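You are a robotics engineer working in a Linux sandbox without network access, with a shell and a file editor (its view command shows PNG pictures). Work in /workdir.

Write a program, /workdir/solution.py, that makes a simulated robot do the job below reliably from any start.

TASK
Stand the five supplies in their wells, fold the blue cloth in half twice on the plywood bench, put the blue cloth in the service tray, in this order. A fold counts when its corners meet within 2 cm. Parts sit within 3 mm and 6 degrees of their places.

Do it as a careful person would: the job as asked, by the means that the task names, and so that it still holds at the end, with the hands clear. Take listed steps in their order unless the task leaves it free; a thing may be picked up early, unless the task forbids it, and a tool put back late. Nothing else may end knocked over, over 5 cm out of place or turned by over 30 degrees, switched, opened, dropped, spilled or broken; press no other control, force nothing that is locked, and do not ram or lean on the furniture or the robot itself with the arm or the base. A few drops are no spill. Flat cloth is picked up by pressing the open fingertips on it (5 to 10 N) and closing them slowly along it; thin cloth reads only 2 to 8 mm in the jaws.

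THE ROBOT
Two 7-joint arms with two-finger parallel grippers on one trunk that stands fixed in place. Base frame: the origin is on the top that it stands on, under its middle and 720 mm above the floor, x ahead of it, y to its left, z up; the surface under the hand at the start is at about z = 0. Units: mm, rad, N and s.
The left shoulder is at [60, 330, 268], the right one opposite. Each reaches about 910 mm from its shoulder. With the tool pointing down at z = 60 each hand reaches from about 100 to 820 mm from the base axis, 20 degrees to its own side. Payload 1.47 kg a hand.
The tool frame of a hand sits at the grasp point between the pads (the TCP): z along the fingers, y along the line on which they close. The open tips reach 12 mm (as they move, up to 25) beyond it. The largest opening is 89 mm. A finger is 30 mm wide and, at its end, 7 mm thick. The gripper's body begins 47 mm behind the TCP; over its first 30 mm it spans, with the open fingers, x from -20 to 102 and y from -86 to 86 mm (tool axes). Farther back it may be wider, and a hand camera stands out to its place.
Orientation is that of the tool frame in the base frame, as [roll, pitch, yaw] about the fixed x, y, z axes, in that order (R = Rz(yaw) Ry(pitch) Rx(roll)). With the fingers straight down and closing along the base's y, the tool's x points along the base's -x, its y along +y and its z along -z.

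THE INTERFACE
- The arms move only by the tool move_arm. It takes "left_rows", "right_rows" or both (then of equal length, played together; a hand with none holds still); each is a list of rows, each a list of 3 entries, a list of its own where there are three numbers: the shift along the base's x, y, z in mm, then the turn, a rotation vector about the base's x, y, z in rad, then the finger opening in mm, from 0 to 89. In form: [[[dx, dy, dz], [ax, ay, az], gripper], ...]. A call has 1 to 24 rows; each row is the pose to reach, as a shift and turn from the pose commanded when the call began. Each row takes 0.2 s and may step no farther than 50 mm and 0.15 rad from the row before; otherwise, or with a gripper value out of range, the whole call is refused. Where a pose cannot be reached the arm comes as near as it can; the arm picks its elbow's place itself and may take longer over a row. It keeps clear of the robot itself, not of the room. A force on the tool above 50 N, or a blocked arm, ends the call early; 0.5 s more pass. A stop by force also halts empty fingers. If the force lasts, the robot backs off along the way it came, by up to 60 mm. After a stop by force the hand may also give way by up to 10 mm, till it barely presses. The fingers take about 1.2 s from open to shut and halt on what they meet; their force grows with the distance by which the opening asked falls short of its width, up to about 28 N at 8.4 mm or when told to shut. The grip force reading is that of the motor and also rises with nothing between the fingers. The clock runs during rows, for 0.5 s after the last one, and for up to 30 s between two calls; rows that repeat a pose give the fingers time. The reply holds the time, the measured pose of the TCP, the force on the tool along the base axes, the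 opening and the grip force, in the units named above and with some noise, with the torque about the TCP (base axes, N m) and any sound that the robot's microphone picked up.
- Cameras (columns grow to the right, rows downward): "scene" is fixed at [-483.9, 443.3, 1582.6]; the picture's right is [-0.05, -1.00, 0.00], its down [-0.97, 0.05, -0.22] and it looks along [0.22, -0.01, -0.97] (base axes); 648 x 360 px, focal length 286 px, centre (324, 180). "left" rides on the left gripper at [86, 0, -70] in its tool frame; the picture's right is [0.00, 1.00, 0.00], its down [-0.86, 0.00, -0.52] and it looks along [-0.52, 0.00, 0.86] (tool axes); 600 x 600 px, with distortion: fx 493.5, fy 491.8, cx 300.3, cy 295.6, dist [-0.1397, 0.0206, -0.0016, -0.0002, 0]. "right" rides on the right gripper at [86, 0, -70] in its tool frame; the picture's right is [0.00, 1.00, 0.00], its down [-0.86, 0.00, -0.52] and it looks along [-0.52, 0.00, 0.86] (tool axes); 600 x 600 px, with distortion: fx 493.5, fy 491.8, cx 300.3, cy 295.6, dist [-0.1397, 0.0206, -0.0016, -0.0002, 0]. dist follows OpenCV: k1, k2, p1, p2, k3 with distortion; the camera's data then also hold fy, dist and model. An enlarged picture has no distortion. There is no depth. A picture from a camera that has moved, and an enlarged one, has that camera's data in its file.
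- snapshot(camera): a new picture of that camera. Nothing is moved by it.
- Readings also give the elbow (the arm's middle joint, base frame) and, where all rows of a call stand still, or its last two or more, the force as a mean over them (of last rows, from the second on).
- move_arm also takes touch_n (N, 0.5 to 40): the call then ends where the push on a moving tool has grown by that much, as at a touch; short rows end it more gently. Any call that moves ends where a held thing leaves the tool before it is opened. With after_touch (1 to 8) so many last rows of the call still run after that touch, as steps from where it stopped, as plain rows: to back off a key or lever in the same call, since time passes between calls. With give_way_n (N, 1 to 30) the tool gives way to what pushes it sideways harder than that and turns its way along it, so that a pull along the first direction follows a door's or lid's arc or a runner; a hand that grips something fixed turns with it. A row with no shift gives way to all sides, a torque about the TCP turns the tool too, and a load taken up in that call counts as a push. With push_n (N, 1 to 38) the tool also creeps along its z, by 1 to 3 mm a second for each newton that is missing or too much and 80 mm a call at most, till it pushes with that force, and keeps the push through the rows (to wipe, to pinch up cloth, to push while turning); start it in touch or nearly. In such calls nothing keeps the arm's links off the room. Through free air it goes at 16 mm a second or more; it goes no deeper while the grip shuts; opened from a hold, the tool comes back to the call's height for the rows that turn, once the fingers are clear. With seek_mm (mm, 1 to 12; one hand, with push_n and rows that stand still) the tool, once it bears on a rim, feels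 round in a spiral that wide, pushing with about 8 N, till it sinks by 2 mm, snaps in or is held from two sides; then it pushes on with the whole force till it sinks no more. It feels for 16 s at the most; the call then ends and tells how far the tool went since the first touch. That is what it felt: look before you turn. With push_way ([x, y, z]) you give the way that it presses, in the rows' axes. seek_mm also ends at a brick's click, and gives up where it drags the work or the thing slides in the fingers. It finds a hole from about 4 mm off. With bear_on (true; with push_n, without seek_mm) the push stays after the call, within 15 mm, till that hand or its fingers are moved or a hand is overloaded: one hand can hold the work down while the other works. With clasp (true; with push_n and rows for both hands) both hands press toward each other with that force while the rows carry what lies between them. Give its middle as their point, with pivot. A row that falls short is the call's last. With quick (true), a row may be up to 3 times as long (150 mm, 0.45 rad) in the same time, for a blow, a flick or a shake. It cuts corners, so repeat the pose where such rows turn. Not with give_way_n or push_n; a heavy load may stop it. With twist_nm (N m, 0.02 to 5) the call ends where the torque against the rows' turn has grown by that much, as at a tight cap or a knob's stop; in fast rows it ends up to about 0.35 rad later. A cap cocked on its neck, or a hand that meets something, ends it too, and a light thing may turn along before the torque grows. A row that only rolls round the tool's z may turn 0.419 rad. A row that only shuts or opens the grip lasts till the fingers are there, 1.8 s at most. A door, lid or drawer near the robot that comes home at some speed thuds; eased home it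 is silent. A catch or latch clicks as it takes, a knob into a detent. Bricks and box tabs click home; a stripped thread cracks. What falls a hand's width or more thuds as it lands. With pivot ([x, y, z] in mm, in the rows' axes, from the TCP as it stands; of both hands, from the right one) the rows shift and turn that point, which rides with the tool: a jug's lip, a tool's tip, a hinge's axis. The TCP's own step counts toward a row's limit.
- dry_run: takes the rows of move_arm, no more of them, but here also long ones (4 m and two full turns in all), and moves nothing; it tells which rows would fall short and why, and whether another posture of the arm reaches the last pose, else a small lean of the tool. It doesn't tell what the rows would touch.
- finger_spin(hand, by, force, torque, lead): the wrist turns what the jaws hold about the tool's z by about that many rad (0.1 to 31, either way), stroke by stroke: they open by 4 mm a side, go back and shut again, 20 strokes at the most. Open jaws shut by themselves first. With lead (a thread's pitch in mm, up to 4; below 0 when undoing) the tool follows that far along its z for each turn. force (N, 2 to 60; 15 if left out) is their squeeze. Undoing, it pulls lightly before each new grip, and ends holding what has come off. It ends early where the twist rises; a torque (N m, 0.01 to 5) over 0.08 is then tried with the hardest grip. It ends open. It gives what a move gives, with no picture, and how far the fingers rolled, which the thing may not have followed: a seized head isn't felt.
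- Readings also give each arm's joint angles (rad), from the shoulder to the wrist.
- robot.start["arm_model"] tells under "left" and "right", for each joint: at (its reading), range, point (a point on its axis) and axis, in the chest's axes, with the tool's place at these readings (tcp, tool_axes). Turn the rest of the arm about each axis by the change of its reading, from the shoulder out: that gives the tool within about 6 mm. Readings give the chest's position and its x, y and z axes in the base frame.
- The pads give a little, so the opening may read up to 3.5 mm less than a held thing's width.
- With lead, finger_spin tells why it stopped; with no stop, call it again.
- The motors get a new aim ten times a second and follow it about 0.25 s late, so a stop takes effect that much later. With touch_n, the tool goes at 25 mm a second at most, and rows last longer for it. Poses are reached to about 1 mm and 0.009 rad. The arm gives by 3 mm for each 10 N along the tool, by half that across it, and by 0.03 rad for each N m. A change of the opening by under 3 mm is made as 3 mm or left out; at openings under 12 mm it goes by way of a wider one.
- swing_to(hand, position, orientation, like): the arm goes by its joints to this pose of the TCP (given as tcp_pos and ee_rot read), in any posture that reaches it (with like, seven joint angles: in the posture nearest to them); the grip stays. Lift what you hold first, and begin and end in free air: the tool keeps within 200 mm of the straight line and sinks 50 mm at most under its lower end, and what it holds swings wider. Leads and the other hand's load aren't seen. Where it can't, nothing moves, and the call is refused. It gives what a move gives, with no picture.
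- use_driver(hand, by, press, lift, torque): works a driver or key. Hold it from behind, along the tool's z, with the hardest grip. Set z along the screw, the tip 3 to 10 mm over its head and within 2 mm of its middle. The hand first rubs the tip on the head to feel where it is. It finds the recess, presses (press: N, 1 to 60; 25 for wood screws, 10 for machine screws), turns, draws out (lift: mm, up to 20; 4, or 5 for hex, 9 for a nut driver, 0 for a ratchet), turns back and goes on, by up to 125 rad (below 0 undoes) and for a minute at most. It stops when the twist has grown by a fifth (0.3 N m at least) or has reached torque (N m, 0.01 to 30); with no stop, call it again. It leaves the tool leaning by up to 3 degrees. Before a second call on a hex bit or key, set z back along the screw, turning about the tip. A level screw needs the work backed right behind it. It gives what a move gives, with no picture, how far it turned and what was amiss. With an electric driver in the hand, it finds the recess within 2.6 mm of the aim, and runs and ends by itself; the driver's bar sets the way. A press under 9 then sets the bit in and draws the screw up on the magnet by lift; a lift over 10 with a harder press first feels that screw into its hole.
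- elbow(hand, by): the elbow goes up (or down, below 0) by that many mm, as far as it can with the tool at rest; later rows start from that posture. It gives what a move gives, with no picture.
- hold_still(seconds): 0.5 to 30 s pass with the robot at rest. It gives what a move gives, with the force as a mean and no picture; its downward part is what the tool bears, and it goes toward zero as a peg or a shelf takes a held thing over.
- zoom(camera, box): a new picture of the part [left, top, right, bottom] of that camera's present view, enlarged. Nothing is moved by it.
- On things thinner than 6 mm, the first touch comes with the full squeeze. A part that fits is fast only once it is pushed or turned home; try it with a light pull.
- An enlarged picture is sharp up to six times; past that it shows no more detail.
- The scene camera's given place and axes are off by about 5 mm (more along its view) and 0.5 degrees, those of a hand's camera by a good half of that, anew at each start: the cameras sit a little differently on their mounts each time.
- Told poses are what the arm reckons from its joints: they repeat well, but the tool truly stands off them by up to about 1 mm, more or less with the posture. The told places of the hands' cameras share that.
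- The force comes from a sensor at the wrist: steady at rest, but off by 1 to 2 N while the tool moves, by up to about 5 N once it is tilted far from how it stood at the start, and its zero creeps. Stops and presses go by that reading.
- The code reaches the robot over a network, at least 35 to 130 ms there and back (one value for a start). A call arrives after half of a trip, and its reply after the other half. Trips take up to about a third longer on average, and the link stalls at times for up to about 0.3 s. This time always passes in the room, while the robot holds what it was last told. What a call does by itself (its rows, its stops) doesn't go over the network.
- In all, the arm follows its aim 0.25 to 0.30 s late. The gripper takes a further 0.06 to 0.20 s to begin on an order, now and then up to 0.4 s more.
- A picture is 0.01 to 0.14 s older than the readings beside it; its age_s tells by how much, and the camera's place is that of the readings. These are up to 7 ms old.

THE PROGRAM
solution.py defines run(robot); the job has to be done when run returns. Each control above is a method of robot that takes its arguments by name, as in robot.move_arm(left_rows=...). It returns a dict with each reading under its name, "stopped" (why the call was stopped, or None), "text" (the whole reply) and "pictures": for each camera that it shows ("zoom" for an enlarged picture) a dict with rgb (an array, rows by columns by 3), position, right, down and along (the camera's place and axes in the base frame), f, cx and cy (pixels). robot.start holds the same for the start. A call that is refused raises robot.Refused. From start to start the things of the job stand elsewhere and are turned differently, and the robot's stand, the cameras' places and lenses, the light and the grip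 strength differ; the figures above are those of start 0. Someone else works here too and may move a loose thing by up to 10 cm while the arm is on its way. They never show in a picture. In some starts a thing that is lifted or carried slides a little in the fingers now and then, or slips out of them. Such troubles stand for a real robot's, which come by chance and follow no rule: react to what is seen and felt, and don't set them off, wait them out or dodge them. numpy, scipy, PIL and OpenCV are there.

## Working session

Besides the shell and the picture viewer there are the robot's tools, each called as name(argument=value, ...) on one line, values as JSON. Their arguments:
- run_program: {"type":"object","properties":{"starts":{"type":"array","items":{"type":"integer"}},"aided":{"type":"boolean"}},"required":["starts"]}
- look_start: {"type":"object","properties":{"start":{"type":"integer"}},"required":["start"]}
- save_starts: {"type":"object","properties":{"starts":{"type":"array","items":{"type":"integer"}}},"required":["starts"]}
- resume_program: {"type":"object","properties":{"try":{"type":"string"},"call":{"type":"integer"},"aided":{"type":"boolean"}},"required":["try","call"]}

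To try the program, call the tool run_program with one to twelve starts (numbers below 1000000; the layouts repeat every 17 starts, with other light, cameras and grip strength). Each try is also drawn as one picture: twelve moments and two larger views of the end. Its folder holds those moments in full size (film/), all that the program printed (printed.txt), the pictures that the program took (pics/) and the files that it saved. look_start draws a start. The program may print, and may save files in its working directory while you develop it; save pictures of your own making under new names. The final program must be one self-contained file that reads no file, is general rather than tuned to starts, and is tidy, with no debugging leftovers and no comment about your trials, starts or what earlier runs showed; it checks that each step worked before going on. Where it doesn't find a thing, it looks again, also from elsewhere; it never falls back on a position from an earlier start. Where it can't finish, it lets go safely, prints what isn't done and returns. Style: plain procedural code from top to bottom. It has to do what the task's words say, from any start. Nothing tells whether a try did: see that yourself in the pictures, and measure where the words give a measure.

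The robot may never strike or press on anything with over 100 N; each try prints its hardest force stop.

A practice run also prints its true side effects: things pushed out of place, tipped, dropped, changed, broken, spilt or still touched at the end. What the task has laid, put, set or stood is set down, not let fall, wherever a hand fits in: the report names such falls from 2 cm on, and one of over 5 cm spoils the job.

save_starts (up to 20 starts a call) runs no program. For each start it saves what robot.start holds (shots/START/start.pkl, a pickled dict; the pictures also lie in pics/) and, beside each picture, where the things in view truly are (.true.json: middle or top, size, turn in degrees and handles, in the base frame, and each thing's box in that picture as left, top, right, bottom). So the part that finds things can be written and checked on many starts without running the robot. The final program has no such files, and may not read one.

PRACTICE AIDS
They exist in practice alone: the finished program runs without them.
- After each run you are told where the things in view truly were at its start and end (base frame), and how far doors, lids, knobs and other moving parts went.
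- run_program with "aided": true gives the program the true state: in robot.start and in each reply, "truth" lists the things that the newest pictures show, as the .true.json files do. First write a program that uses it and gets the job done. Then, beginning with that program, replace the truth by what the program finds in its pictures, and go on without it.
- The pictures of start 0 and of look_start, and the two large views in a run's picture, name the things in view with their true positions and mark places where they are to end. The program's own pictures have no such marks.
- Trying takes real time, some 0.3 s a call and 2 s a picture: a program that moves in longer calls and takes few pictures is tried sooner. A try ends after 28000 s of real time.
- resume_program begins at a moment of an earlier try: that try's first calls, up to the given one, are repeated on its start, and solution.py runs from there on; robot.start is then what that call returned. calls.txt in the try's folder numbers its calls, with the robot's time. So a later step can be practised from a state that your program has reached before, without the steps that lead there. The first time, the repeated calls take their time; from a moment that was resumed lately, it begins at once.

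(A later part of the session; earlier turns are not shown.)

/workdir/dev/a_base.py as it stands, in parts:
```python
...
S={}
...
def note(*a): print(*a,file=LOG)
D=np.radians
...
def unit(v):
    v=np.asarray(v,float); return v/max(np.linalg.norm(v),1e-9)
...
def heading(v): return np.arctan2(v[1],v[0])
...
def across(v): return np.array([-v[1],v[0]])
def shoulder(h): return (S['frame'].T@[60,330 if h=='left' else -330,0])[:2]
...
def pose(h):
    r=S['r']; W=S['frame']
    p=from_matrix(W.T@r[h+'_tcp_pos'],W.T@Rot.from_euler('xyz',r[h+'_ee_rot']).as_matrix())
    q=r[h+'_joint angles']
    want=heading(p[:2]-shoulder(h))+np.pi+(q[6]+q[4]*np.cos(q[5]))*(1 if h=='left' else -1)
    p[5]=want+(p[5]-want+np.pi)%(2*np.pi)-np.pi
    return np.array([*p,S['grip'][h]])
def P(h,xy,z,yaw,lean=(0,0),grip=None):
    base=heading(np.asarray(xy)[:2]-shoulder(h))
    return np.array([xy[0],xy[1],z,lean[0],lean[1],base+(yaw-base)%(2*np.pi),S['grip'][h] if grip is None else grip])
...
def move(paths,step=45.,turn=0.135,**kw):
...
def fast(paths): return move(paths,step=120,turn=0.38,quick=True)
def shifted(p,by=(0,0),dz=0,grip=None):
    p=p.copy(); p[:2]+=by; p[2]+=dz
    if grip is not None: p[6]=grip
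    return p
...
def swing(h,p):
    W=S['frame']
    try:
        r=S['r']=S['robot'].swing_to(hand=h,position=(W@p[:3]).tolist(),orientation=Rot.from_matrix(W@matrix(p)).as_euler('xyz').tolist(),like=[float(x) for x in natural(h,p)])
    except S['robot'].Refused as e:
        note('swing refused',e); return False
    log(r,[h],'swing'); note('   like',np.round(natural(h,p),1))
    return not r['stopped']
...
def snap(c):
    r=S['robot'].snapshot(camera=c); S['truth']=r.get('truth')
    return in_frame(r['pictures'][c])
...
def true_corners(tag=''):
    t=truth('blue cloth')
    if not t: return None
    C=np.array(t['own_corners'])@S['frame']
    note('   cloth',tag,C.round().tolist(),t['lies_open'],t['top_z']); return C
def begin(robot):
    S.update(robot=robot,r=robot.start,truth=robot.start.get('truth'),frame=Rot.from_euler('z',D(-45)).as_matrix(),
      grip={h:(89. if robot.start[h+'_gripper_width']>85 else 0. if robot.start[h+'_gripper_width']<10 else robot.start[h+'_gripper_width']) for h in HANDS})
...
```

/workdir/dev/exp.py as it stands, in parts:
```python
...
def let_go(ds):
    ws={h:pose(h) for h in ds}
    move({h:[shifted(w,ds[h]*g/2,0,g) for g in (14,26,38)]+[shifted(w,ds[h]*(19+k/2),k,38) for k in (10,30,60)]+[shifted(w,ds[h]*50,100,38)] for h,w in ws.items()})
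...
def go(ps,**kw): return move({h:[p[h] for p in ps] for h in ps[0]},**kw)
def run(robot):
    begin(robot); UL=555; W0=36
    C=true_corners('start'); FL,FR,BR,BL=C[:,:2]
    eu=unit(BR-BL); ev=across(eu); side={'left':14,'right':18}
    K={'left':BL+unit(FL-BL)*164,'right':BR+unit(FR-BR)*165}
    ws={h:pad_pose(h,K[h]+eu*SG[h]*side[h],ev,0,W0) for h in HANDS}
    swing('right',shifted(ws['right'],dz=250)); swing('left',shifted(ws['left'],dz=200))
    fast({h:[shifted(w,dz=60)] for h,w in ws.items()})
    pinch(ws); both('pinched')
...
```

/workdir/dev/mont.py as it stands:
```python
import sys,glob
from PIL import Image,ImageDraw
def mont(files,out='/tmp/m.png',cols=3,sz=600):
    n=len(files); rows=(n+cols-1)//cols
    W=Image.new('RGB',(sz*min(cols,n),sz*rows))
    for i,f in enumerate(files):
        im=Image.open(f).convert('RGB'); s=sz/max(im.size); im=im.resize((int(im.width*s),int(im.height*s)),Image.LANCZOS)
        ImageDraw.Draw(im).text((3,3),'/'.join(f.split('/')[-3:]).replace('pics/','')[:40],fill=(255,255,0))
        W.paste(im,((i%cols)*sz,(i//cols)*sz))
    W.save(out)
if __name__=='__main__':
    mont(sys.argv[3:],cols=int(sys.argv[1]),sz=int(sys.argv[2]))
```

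View /tmp/m.png

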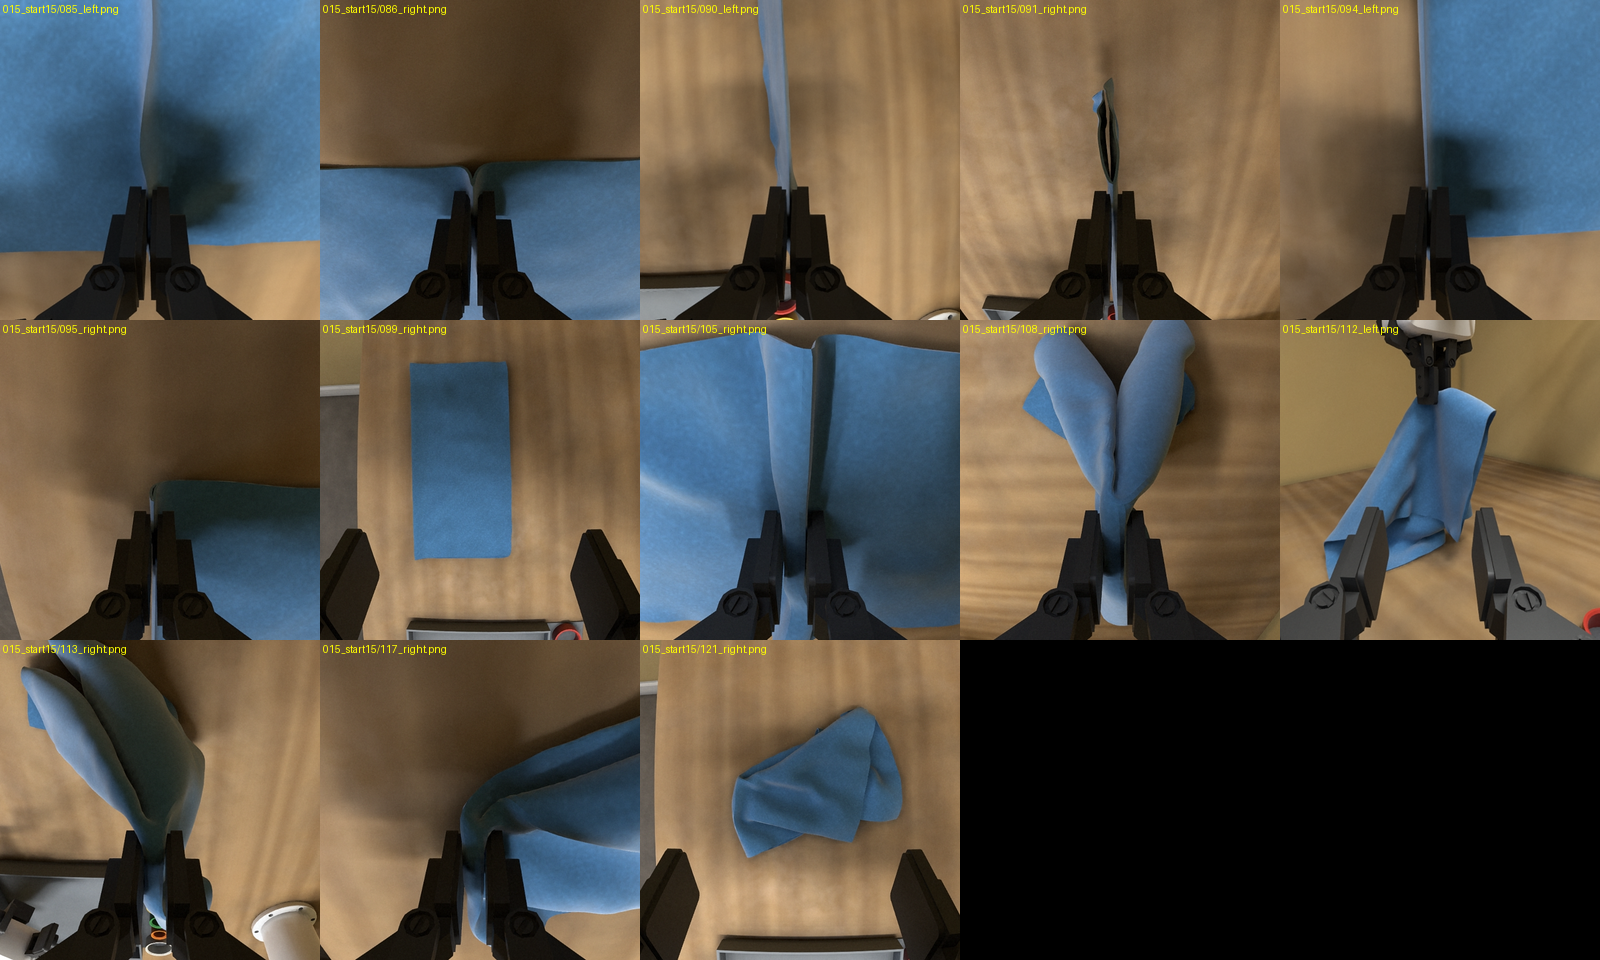

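```bash
cd /workdir && sed -n 70,84p runs/015_start15/calls.txt | cut -c1-100; python - <<'EOF'
s=open('/workdir/dev/exp.py').read()
s=s[:s.index('def run(')]+'''
def scoop_pose(h,q,d,E,w0,t,thick=3.6):
    side=across(d)
    if side@(q-shoulder(h))<0: side=-side
    t=D(t); c=q+d*(E-w0/2)
    return P(h,c-d*24.5*np.sin(t),24.5*np.cos(t)+(w0/2+7)*np.sin(t),heading(-side),d*t,w0)
def run(robot):
    begin(robot)
    for k,(t,E,w0,n) in enumerate([(7,28,33,8),(4,28,33,8),(10,28,33,8),(6,40,45,8),(0,28,33,14)]):
        snap('scene'); C=true_corners()
        A=(C[0,:2]+C[3,:2])/2; B=C[2,:2]; eu=unit(B-A); ev=across(eu)
        q=A+eu*(45+60*k)
        w=scoop_pose('right',q,ev,E,w0,t)
        fast({'right':[shifted(w,dz=50)]})
        move({'right':[shifted(w,dz=6)]},step=20)
        p=pose('right'); move({'right':[shifted(p,(0.05*i,0)) for i in range(4)]},push_n=n)
        S['robot'].zoom(camera='right',box=[150,220,450,520])
        p=pose('right'); gs=[w0]*2+list(np.arange(w0-5,8,-5))+[0,0]
        move({'right':[shifted(p,ev*(w0-g)*0.3+(0.05*i,0),0,g) for i,g in enumerate(gs)]},push_n=n)
        S['robot'].zoom(camera='right',box=[150,220,450,520])
        p=pose('right'); move({'right':[shifted(p,ev*15,40)]},step=20)
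        S['robot'].zoom(camera='right',box=[100,120,500,520])
        note('RES',t,E,w0,n,S['r']['right_gripper_width'])
        move({'right':[shifted(p,dz=4)]},step=20)
        let_go({'right':-ev*0.5})
'''
open('/workdir/dev/exp.py','w').write(s)
EOF
cat dev/a_base.py dev/exp.py > solution.py && python -c "import solution" && rm -f log.txt
```

```text
70 152.2 s snapshot
71 152.3 s snapshot
72 154.4 s move_arm
73 156.4 s move_arm
74 158.9 s move_arm
75 159.0 s snapshot
76 160.8 s move_arm
77 162.0 s move_arm
78 167.0 s move_arm
79 167.0 s snapshot
80 167.1 s snapshot
81 169.1 s move_arm
82 169.2 s snapshot
83 169.2 s snapshot
84 172.2 s move_arm
```

resume_program(try="015_start15", call=75, aided=true)

```text
start 15: the program ran to its end; ended at 214 s after 55 calls; force stops 0; side effects: none; picture: runs/016_start15/film.png
truly, at the start (base frame, mm): contact spray can middle [216.0, 65.0, 62.0], turned -113.0 degrees; flux bottle middle [114.0, 159.0, 47.0], turned 14.0 degrees; solder tube middle [125.0, 67.0, 47.0], turned 105.0 degrees; glue tube middle [171.0, 123.0, 42.0], turned 141.0 degrees; paste jar middle [237.0, 149.0, 36.0], turned 62.0 degrees; blue cloth middle [558.0, -431.0, 22.0], its own corners [[617.0, -528.0, 10.0], [620.0, -424.0, 1.0], [548.0, -343.0, 1.0], [523.0, -533.0, 2.0]], 20% lying open; plywood bench top [134.0, -149.0, 0.0], turned 135.0 degrees; service tray top [371.0, -82.0, 4.0], turned 135.0 degrees; service tray middle [346.0, -106.0, 15.0], turned 135.0 degrees; supplies mat middle [197.0, 119.0, 6.0], turned 135.0 degrees
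truly, at the end (base frame, mm): contact spray can middle [216.0, 65.0, 62.0], turned -113.0 degrees; flux bottle middle [114.0, 159.0, 47.0], turned 14.0 degrees; solder tube middle [125.0, 67.0, 47.0], turned 105.0 degrees; glue tube middle [171.0, 123.0, 42.0], turned 141.0 degrees; paste jar middle [237.0, 149.0, 36.0], turned 62.0 degrees; blue cloth middle [671.0, -349.0, 3.0], its own corners [[500.0, -289.0, 1.0], [726.0, -501.0, 1.0], [725.0, -514.0, 1.0], [501.0, -290.0, 3.0]], 49% lying open; plywood bench top [134.0, -149.0, 0.0], turned 135.0 degrees; service tray top [371.0, -82.0, 4.0], turned 135.0 degrees; supplies mat middle [197.0, 119.0, 6.0], turned 135.0 degrees; service tray middle [346.0, -106.0, 15.0], turned 135.0 degrees
```

```bash
cd /workdir && grep -E "RES|>>|cloth|pairs|spread|pinched|span" runs/016_start15/log.txt | cut -c1-200; sed -n 2,7p runs/016_start15/log.txt | cut -c1-100; python dev/mont.py 6 300 $(ls runs/016_start15/pics/*zoom*png)
```

```text
   cloth  [[561.0, 152.0, 1.0], [878.0, 177.0, 1.0], [898.0, 161.0, 5.0], [564.0, 151.0, 5.0]] 0.51 12.0
RES 7 28 33 8 6.1
   cloth  [[565.0, 155.0, 1.0], [867.0, 173.0, 1.0], [887.0, 156.0, 5.0], [564.0, 156.0, 9.0]] 0.49 17.0
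RES 4 28 33 8 4.2
   cloth  [[566.0, 146.0, 1.0], [853.0, 161.0, 1.0], [872.0, 142.0, 5.0], [569.0, 146.0, 3.0]] 0.48 23.0
RES 10 28 33 8 2.3
   cloth  [[560.0, 148.0, 1.0], [857.0, 157.0, 1.0], [870.0, 138.0, 4.0], [561.0, 147.0, 3.0]] 0.48 23.0
RES 6 40 45 8 1.9
   cloth  [[561.0, 148.0, 1.0], [858.0, 163.0, 1.0], [866.0, 144.0, 9.0], [562.0, 148.0, 3.0]] 0.48 24.0
RES 0 28 33 14 2.7
 159.6  r [606.4 161.9  77.1] l[-0.  7.] y181 F[0.1 0.8 0.2] w32.3 q[2.2, -0.4, -2.2, 2.2, -0.4, 0.6
 160.8  r [608.3 162.1  32. ] l[-0.  7.] y182 F[0.3 0.6 0. ] w32.3 q[2.3, -0.5, -2.3, 2.2, -0.5, 0.5
 162.2  r [607.9 163.   27. ] l[-0.  7.] y182 F[-2.9 -3.6 10.4] w33.4 q[2.3, -0.5, -2.4, 2.2, -0.6, 
 164.4  r [608.8 173.9  25.8] l[0. 7.] y182 F[-0.6 -0.4  6.7] w6.1 q[2.4, -0.5, -2.4, 2.2, -0.6, 0.5
 165.7  r [607.8 187.2  63.2] l[-0.  7.] y182 F[ 0.2  0.2 -0.1] w6.1 q[2.3, -0.5, -2.3, 2.2, -0.5, 0
RES 7 28 33 8 6.1
```

View /tmp/m.png

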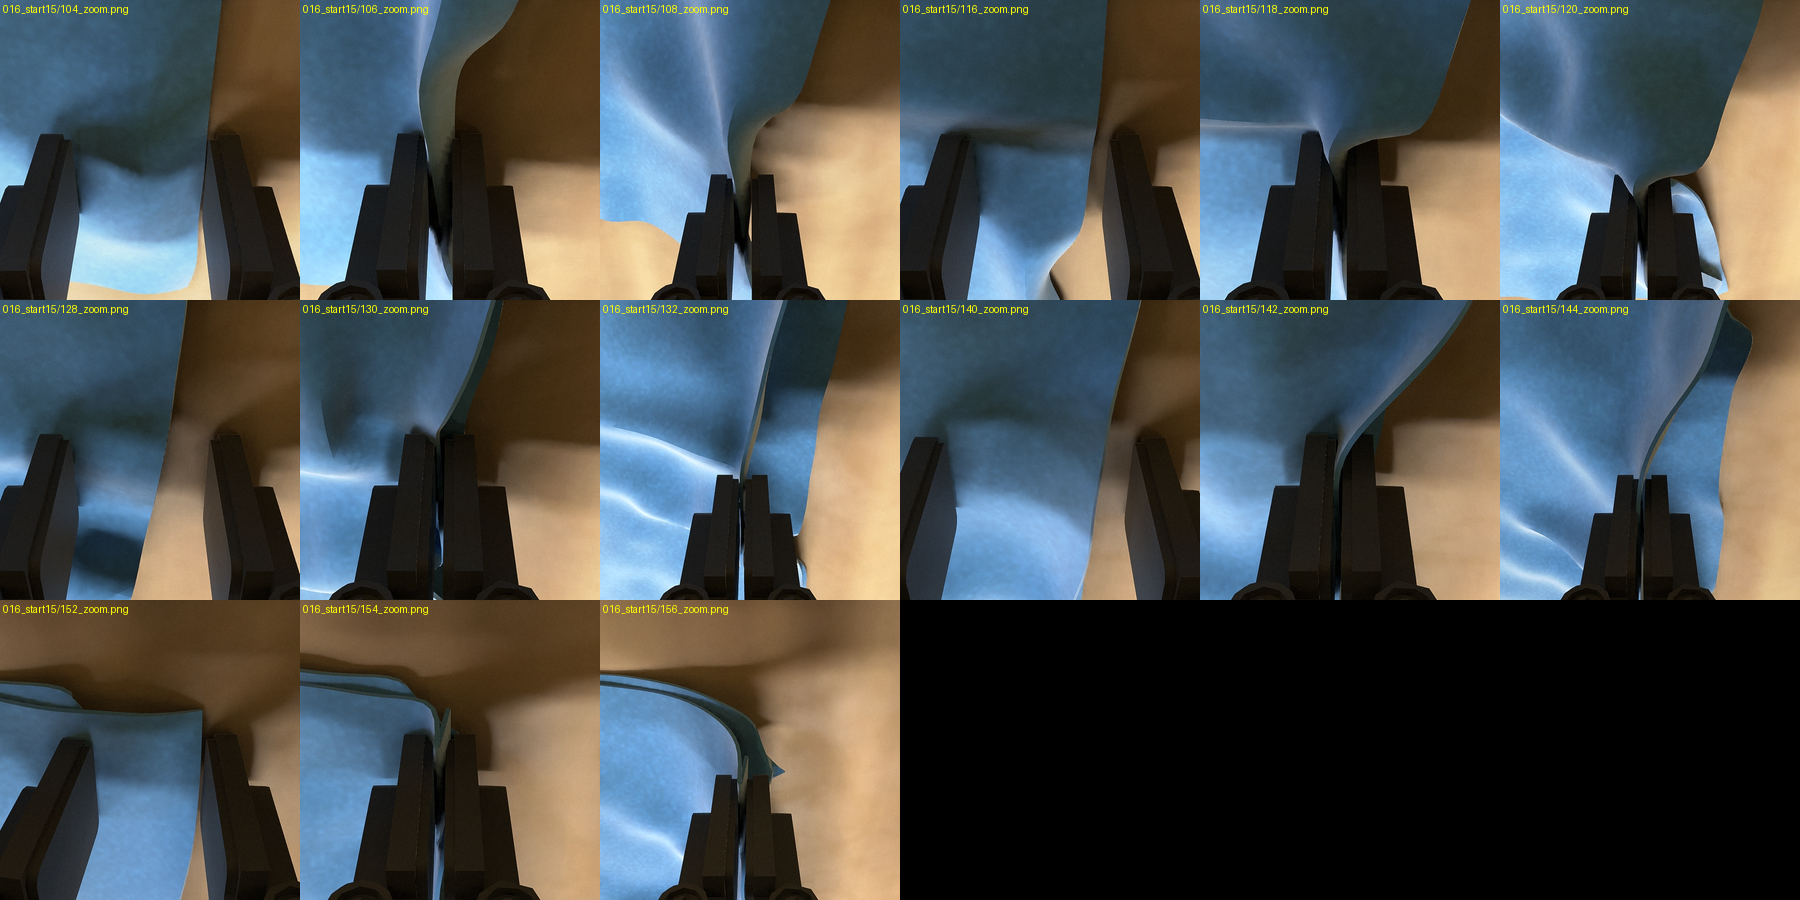

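```bash
cd /workdir && grep -A22 "^pairs" runs/015_start15/log.txt | cut -c1-110;  p=runs/015_start15/pics; python dev/mont.py 3 600 $p/105_right.png $p/108_right.png $p/112_left.png
```

```text
pairs 5.0990195135927925 27.45906043549199
 160.8  r [726.8 234.5  85.7] l[0. 0.] y273 F[-0.2  0.5  0.7] w55.5 q[2.3, -1.1, -1.9, 1.5, -1.0, 1.3, -0.3]
 162.0  r [726.1 233.8  31.5] l[0. 0.] y273 F[-0.3  1.   0.2] w55.5 q[2.4, -1.2, -2.0, 1.5, -1.1, 1.2, -0.3]
 167.0  r [727.6 235.7  27.2] l[0. 0.] y272 F[0.4 0.6 7.1] w10.6 q[2.4, -1.2, -2.0, 1.5, -1.1, 1.2, -0.3]
pinched {'right': 10.6}
   cloth pinched2 [[583.0, 156.0, 1.0], [865.0, 178.0, 1.0], [885.0, 161.0, 3.0], [591.0, 156.0, 5.0]] 0.45 32
 169.1  r [726.6 234.1 212.6] l[-0. -0.] y272 F[ 0.2  0.5 -0.4] w10.6 q[2.4, -1.0, -1.8, 1.3, -0.9, 1.5, -0.4]
   cloth hang2 [[622.0, 235.0, 1.0], [806.0, 245.0, 8.0], [736.0, 159.0, 32.0], [705.0, 156.0, 48.0]] 0.19 202
 172.2  r [639.6  50.1 214.4] l[ 0. -0.] y180 F[-0.1  0.6 -0.2] w9.9 q[1.3, -0.5, -1.3, 2.2, -0.5, 1.2, 1.0]
 174.3  l [467.7 194.2 133.4] l[ 79. -67.] y139 F[-1.3  2.8  0.6] w40.7 q[0.5, 0.8, 0.2, 1.9, 2.2, 1.5, -2.9]
   cloth hang2 [[650.0, 192.0, 1.0], [752.0, 137.0, 9.0], [596.0, 52.0, 32.0], [579.0, 70.0, 44.0]] 0.16 207.0
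 176.6  l [200.  380.1 330.3] l[20.  0.] y180 F[-0.8  0.6 -0.5] w40.7 q[0.1, -0.6, 0.3, 2.3, 0.4, 1.0, -0.5]
 179.6  r [639.7 290.1  34.9] l[-0. -0.] y180 F[-0.1  0.5  0.1] w9.9 q[2.6, -0.9, -2.2, 1.6, -0.8, 1.0, 1.4]
   cloth down2 [[653.0, 216.0, 1.0], [756.0, 131.0, 10.0], [626.0, 137.0, 8.0], [600.0, 158.0, 4.0]] 0.25 45.0
 181.7  r [639.6 340.  135.3] l[-0. -0.] y180 F[ 0.1  0.4 -0.3] w38.0 q[2.7, -0.9, -2.2, 1.3, -0.8, 1.3, 1.3]
 182.5  l [199.9 380.1 330.2] l[20.  0.] y180 F[-0.7  0.8 -0.3] w40.7 q[0.1, -0.5, 0.3, 2.3, 0.4, 1.0, -0.5]
 184.0  r [602.5 219.5 245.2] l[31. -0.] y180 F[-0.2  0.9  0.4] w88.9 q[1.9, 0.0, -1.7, 2.1, -0.6, 0.8, 1.4]
   cloth fold2 [[653.0, 216.0, 1.0], [756.0, 131.0, 10.0], [626.0, 136.0, 8.0], [599.0, 158.0, 4.0]] 0.26 44.0
spread 159.37377450509229
```

View /tmp/m.png

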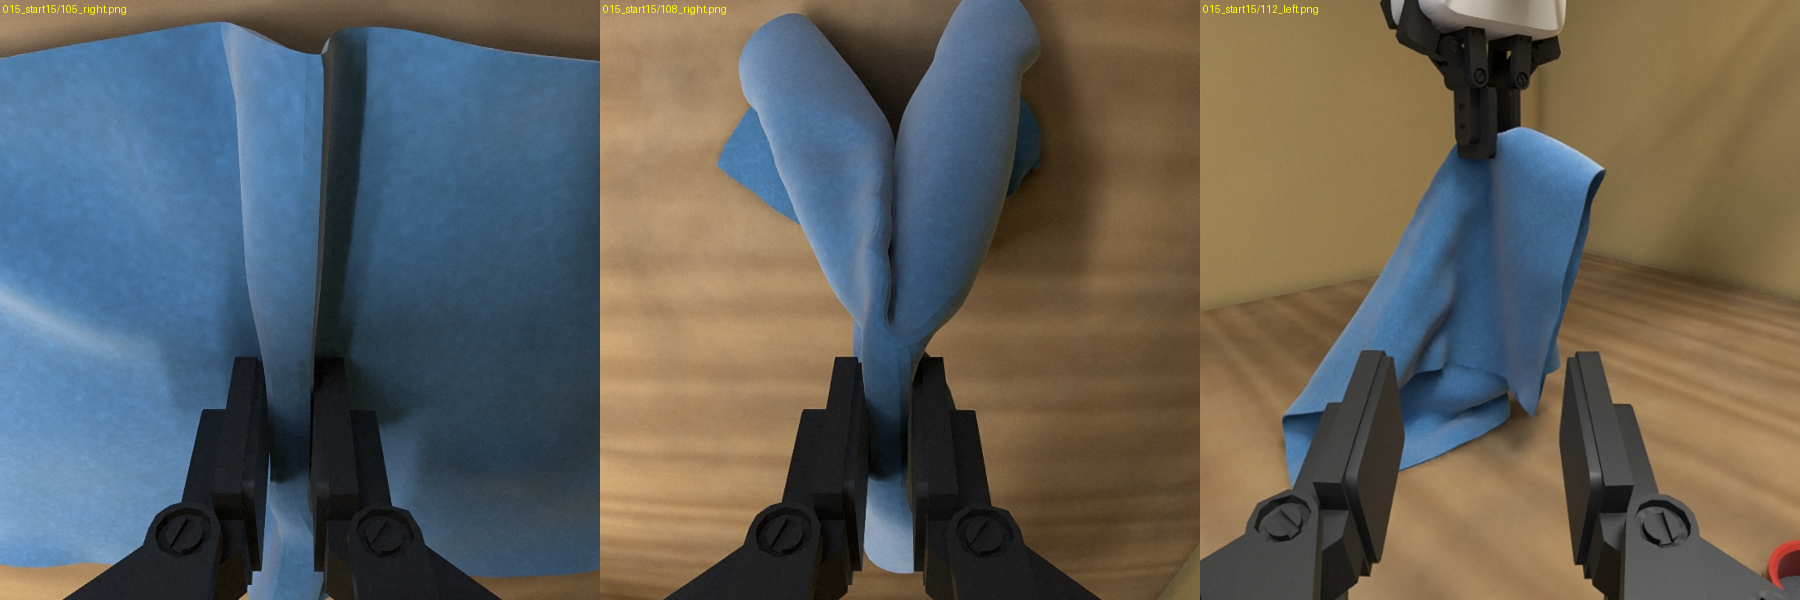

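```bash
cd /workdir && cat > /tmp/t.py <<'EOF'
import sys,glob,pickle; sys.path.insert(0,'dev')
exec(open('dev/a_base.py').read())
S['frame']=Rot.from_euler('z',D(-45)).as_matrix()
fs=sorted(glob.glob('runs/00[78]*/L01_*.pkl'))
ims=[]
for f in fs[-8:]:
    d=pickle.load(open(f,'rb')); rgb=d['pic']['rgb']
    x=cv2.GaussianBlur(rgb.astype(np.float32),(0,0),1); r,g,b=x[...,0],x[...,1],x[...,2]
    blue=(b-r)/(b+r+12)
    v=np.clip((blue+0.5)*255,0,255).astype(np.uint8)
    ims.append(np.vstack([cv2.resize(rgb[...,::-1],(240,240)),cv2.resize(cv2.applyColorMap(v,cv2.COLORMAP_TURBO),(240,240))]))
    print(f,np.percentile(blue,[5,50,99.5]).round(2).tolist())
cv2.imwrite('/tmp/m.png',np.hstack(ims))
EOF
python /tmp/t.py; rm -f log.txt; cat runs/008_start1/log.txt | cut -c1-150 | head
```

```text
runs/008_start0/L01_heap.pkl [-0.35, -0.29, 0.32]
runs/008_start1/L01_heap.pkl [-0.34, -0.29, 0.32]
runs/008_start12/L01_heap.pkl [-0.33, -0.28, 0.35]
runs/008_start15/L01_heap.pkl [-0.33, -0.27, 0.35]
runs/008_start2/L01_heap.pkl [-0.36, -0.31, 0.31]
runs/008_start3/L01_heap.pkl [-0.32, -0.25, 0.36]
runs/008_start4/L01_heap.pkl [-0.35, -0.29, 0.32]
runs/008_start8/L01_heap.pkl [-0.37, -0.3, 0.3]
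   2.3  left [409.2, 127.9, 329.2] F[0.0, -0.4, 0.1] w40.0 g0.0 q[0.2, -0.53, 0.22, 2.34, 0.29, 1.01, -0.49]
   2.3  right [480.6, -450.2, 330.6] F[0.1, 0.1, -0.3] w88.8 g0.0 q[-0.65, -0.15, 0.34, 1.9, 0.05, 1.39, 1.25]
   3.7  right [552.9, -468.2, 484.7] F[0.0, -0.2, 0.8] w88.8 g0.1 q[-0.56, -0.19, 0.36, 1.69, -0.24, 1.18, 0.63]
   cloth [[532.0, -598.0, 8.0], [554.0, -506.0, 1.0], [461.0, -427.0, 1.0], [420.0, -587.0, 9.0]] 0.22 60.0
look heap area None []
```

View /tmp/m.png

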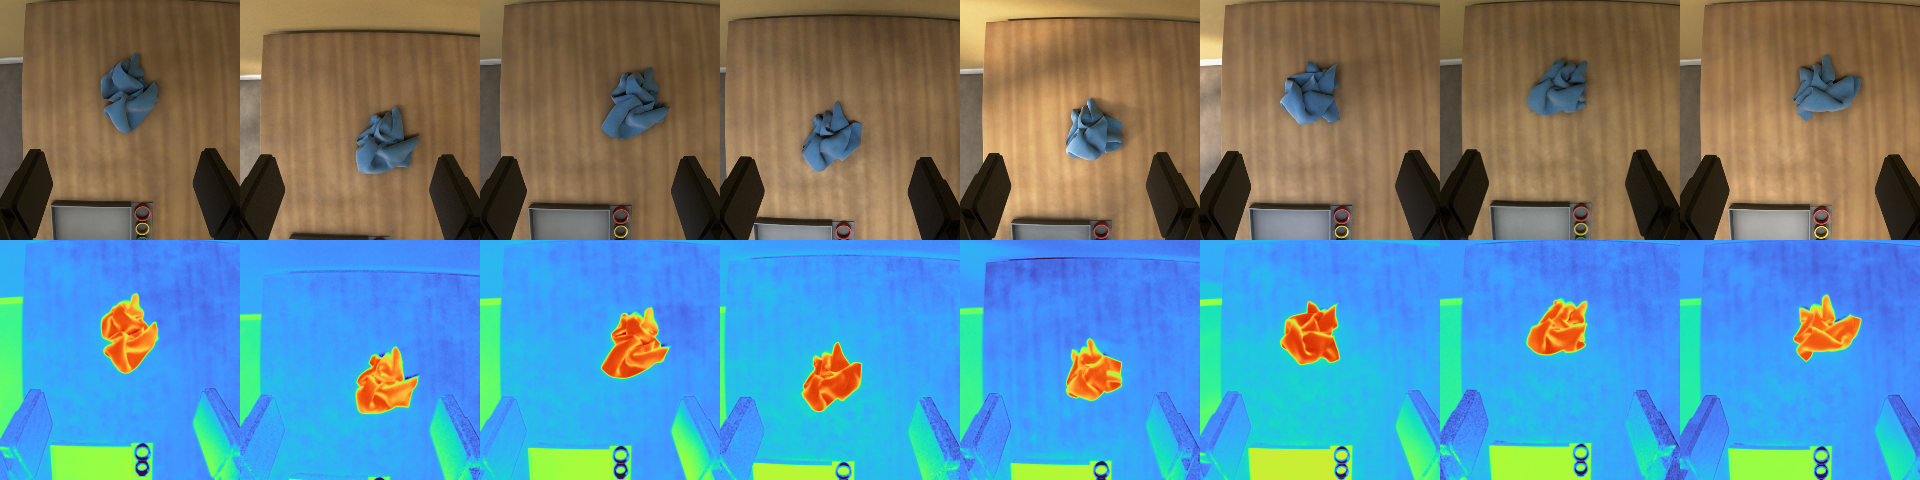

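```bash
cd /workdir && python - <<'EOF'
s=open('/workdir/dev/exp.py').read()
s=s[:s.index('def scoop_pose')]+'''
def tipext(w): return np.interp(w,[40,50,60,70,80,89],[24.5,22.6,21,18.5,15.5,12])
def run(robot):
    begin(robot)
    swing('right',P('right',(700,160),200,D(90),grip=40))
    for k,(at,w0,tw,n) in enumerate([(165,88,0,7),(165,60,20,7),(80,44,0,7),(250,70,0,7),(165,44,25,7),(120,56,0,12)]):
        snap('scene'); C=true_corners()
        A=(C[0,:2]+C[3,:2])/2; B=C[2,:2]; eu=unit(B-A); ev=across(eu)
        q=A+eu*at+ev*(18+tw*0.4)
        w=P('right',q,tipext(w0)+3,heading(ev)+D(tw),grip=w0)
        fast({'right':[shifted(w,dz=50)]})
        move({'right':[shifted(w,dz=5)]},step=20)
        p=pose('right'); gs=[w0]*3+list(np.arange(w0-6,8,-6))+[0,0]
        move({'right':[shifted(p,(0.05*i,0),0,g) for i,g in enumerate(gs)]},push_n=n)
        S['robot'].zoom(camera='right',box=[150,220,450,520])
        p=pose('right'); move({'right':[shifted(p,(0,0),45)]},step=20)
        S['robot'].zoom(camera='right',box=[100,120,500,520])
        note('RES',at,w0,tw,n,S['r']['right_gripper_width'])
        move({'right':[shifted(p,dz=2)]},step=20)
        p=pose('right'); gs=list(np.arange(14,w0,8))+[w0]
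        move({'right':[shifted(p,(0.05*i,0),0,g) for i,g in enumerate([0,0]+gs)]},push_n=3)
        move({'right':[shifted(pose('right'),dz=60)]})
    snap('scene'); true_corners()
'''
open('/workdir/dev/exp.py','w').write(s)
EOF
cat dev/a_base.py dev/exp.py > solution.py && python -c "import solution" && rm -f log.txt
```

```text
(no output)
```

resume_program(try="015_start15", call=75, aided=true)

```text
start 15: the program ran to its end; ended at 266 s after 62 calls; force stops 0; side effects: none; picture: runs/017_start15/film.png
truly, at the start (base frame, mm): contact spray can middle [216.0, 65.0, 62.0], turned -113.0 degrees; flux bottle middle [114.0, 159.0, 47.0], turned 14.0 degrees; solder tube middle [125.0, 67.0, 47.0], turned 105.0 degrees; glue tube middle [171.0, 123.0, 42.0], turned 141.0 degrees; paste jar middle [237.0, 149.0, 36.0], turned 62.0 degrees; blue cloth middle [558.0, -431.0, 22.0], its own corners [[617.0, -528.0, 10.0], [620.0, -424.0, 1.0], [548.0, -343.0, 1.0], [523.0, -533.0, 2.0]], 20% lying open; plywood bench top [134.0, -149.0, 0.0], turned 135.0 degrees; service tray top [371.0, -82.0, 4.0], turned 135.0 degrees; service tray middle [346.0, -106.0, 15.0], turned 135.0 degrees; supplies mat middle [197.0, 119.0, 6.0], turned 135.0 degrees
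truly, at the end (base frame, mm): contact spray can middle [216.0, 65.0, 62.0], turned -113.0 degrees; flux bottle middle [114.0, 159.0, 47.0], turned 14.0 degrees; solder tube middle [125.0, 67.0, 47.0], turned 105.0 degrees; glue tube middle [171.0, 123.0, 42.0], turned 141.0 degrees; paste jar middle [237.0, 149.0, 36.0], turned 62.0 degrees; blue cloth middle [645.0, -362.0, 5.0], its own corners [[492.0, -304.0, 1.0], [651.0, -498.0, 1.0], [653.0, -530.0, 1.0], [498.0, -318.0, 4.0]], 46% lying open; plywood bench top [134.0, -149.0, 0.0], turned 135.0 degrees; service tray top [371.0, -82.0, 4.0], turned 135.0 degrees; supplies mat middle [197.0, 119.0, 6.0], turned 135.0 degrees; service tray middle [346.0, -106.0, 15.0], turned 135.0 degrees
```

```bash
cd /workdir && grep -E "RES|>>|cloth|pairs|spread|pinched|span" runs/017_start15/log.txt | cut -c1-200; sed -n 4,11p runs/017_start15/log.txt | cut -c1-100; python dev/mont.py 6 300 $(ls runs/017_start15/pics/*zoom*png)
```

```text
   cloth  [[561.0, 152.0, 1.0], [878.0, 177.0, 1.0], [898.0, 161.0, 5.0], [564.0, 151.0, 5.0]] 0.51 12.0
RES 165 88 0 7 5.3
   cloth  [[583.0, 129.0, 1.0], [803.0, 127.0, 1.0], [820.0, 105.0, 1.0], [588.0, 130.0, 4.0]] 0.44 29.0
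RES 165 60 20 7 0.0
   cloth  [[581.0, 129.0, 1.0], [786.0, 121.0, 1.0], [803.0, 99.0, 1.0], [585.0, 130.0, 4.0]] 0.43 34.0
RES 80 44 0 7 3.0
   cloth  [[573.0, 130.0, 1.0], [785.0, 119.0, 1.0], [806.0, 96.0, 1.0], [589.0, 127.0, 3.0]] 0.44 25.0
RES 250 70 0 7 0.0
   cloth  [[569.0, 132.0, 1.0], [800.0, 111.0, 1.0], [822.0, 89.0, 1.0], [585.0, 128.0, 3.0]] 0.45 27.0
RES 165 44 25 7 3.4
   cloth  [[566.0, 133.0, 1.0], [812.0, 111.0, 1.0], [832.0, 90.0, 1.0], [581.0, 127.0, 3.0]] 0.46 24.0
RES 120 56 0 12 3.4
   cloth  [[563.0, 133.0, 1.0], [812.0, 108.0, 1.0], [837.0, 87.0, 1.0], [577.0, 127.0, 4.0]] 0.46 28.0
 163.4  r [727.5 173.9  66.8] l[-0. -0.] y92 F[-0.   0.7 -0.2] w88.9 q[-0.0, 0.6, -0.1, 1.8, 0.1, 0.
 164.7  r [726.8 174.5  20.3] l[0. 0.] y92 F[0.4 0.7 0.3] w88.9 q[-0.0, 0.6, -0.1, 1.8, 0.1, 0.7, 2.
 172.1  r [730.5 176.3  27.8] l[0. 0.] y91 F[1.1 0.5 7.4] w5.3 q[-0.0, 0.6, -0.1, 1.8, 0.1, 0.7, 2.2
 173.4  r [727.3 174.8  66.7] l[-0. -0.] y91 F[ 0.6  0.4 -0.1] w5.3 q[-0.0, 0.6, -0.1, 1.7, 0.1, 0.8
RES 165 88 0 7 5.3
 175.2  r [731.1 176.   30.3] l[0. 1.] y92 F[-0.1  0.6  1.3] w5.3 q[-0.0, 0.6, -0.1, 1.8, 0.1, 0.7, 
 180.6  r [731.3 175.8  17.5] l[0. 1.] y92 F[-0.   0.3  1.5] w85.9 q[-0.0, 0.7, -0.1, 1.8, 0.1, 0.7,
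 181.7  r [730.8 176.3  76.9] l[0. 1.] y92 F[0.2 0.6 0.6] w85.9 q[-0.0, 0.6, -0.1, 1.7, 0.1, 0.8, 2.
```

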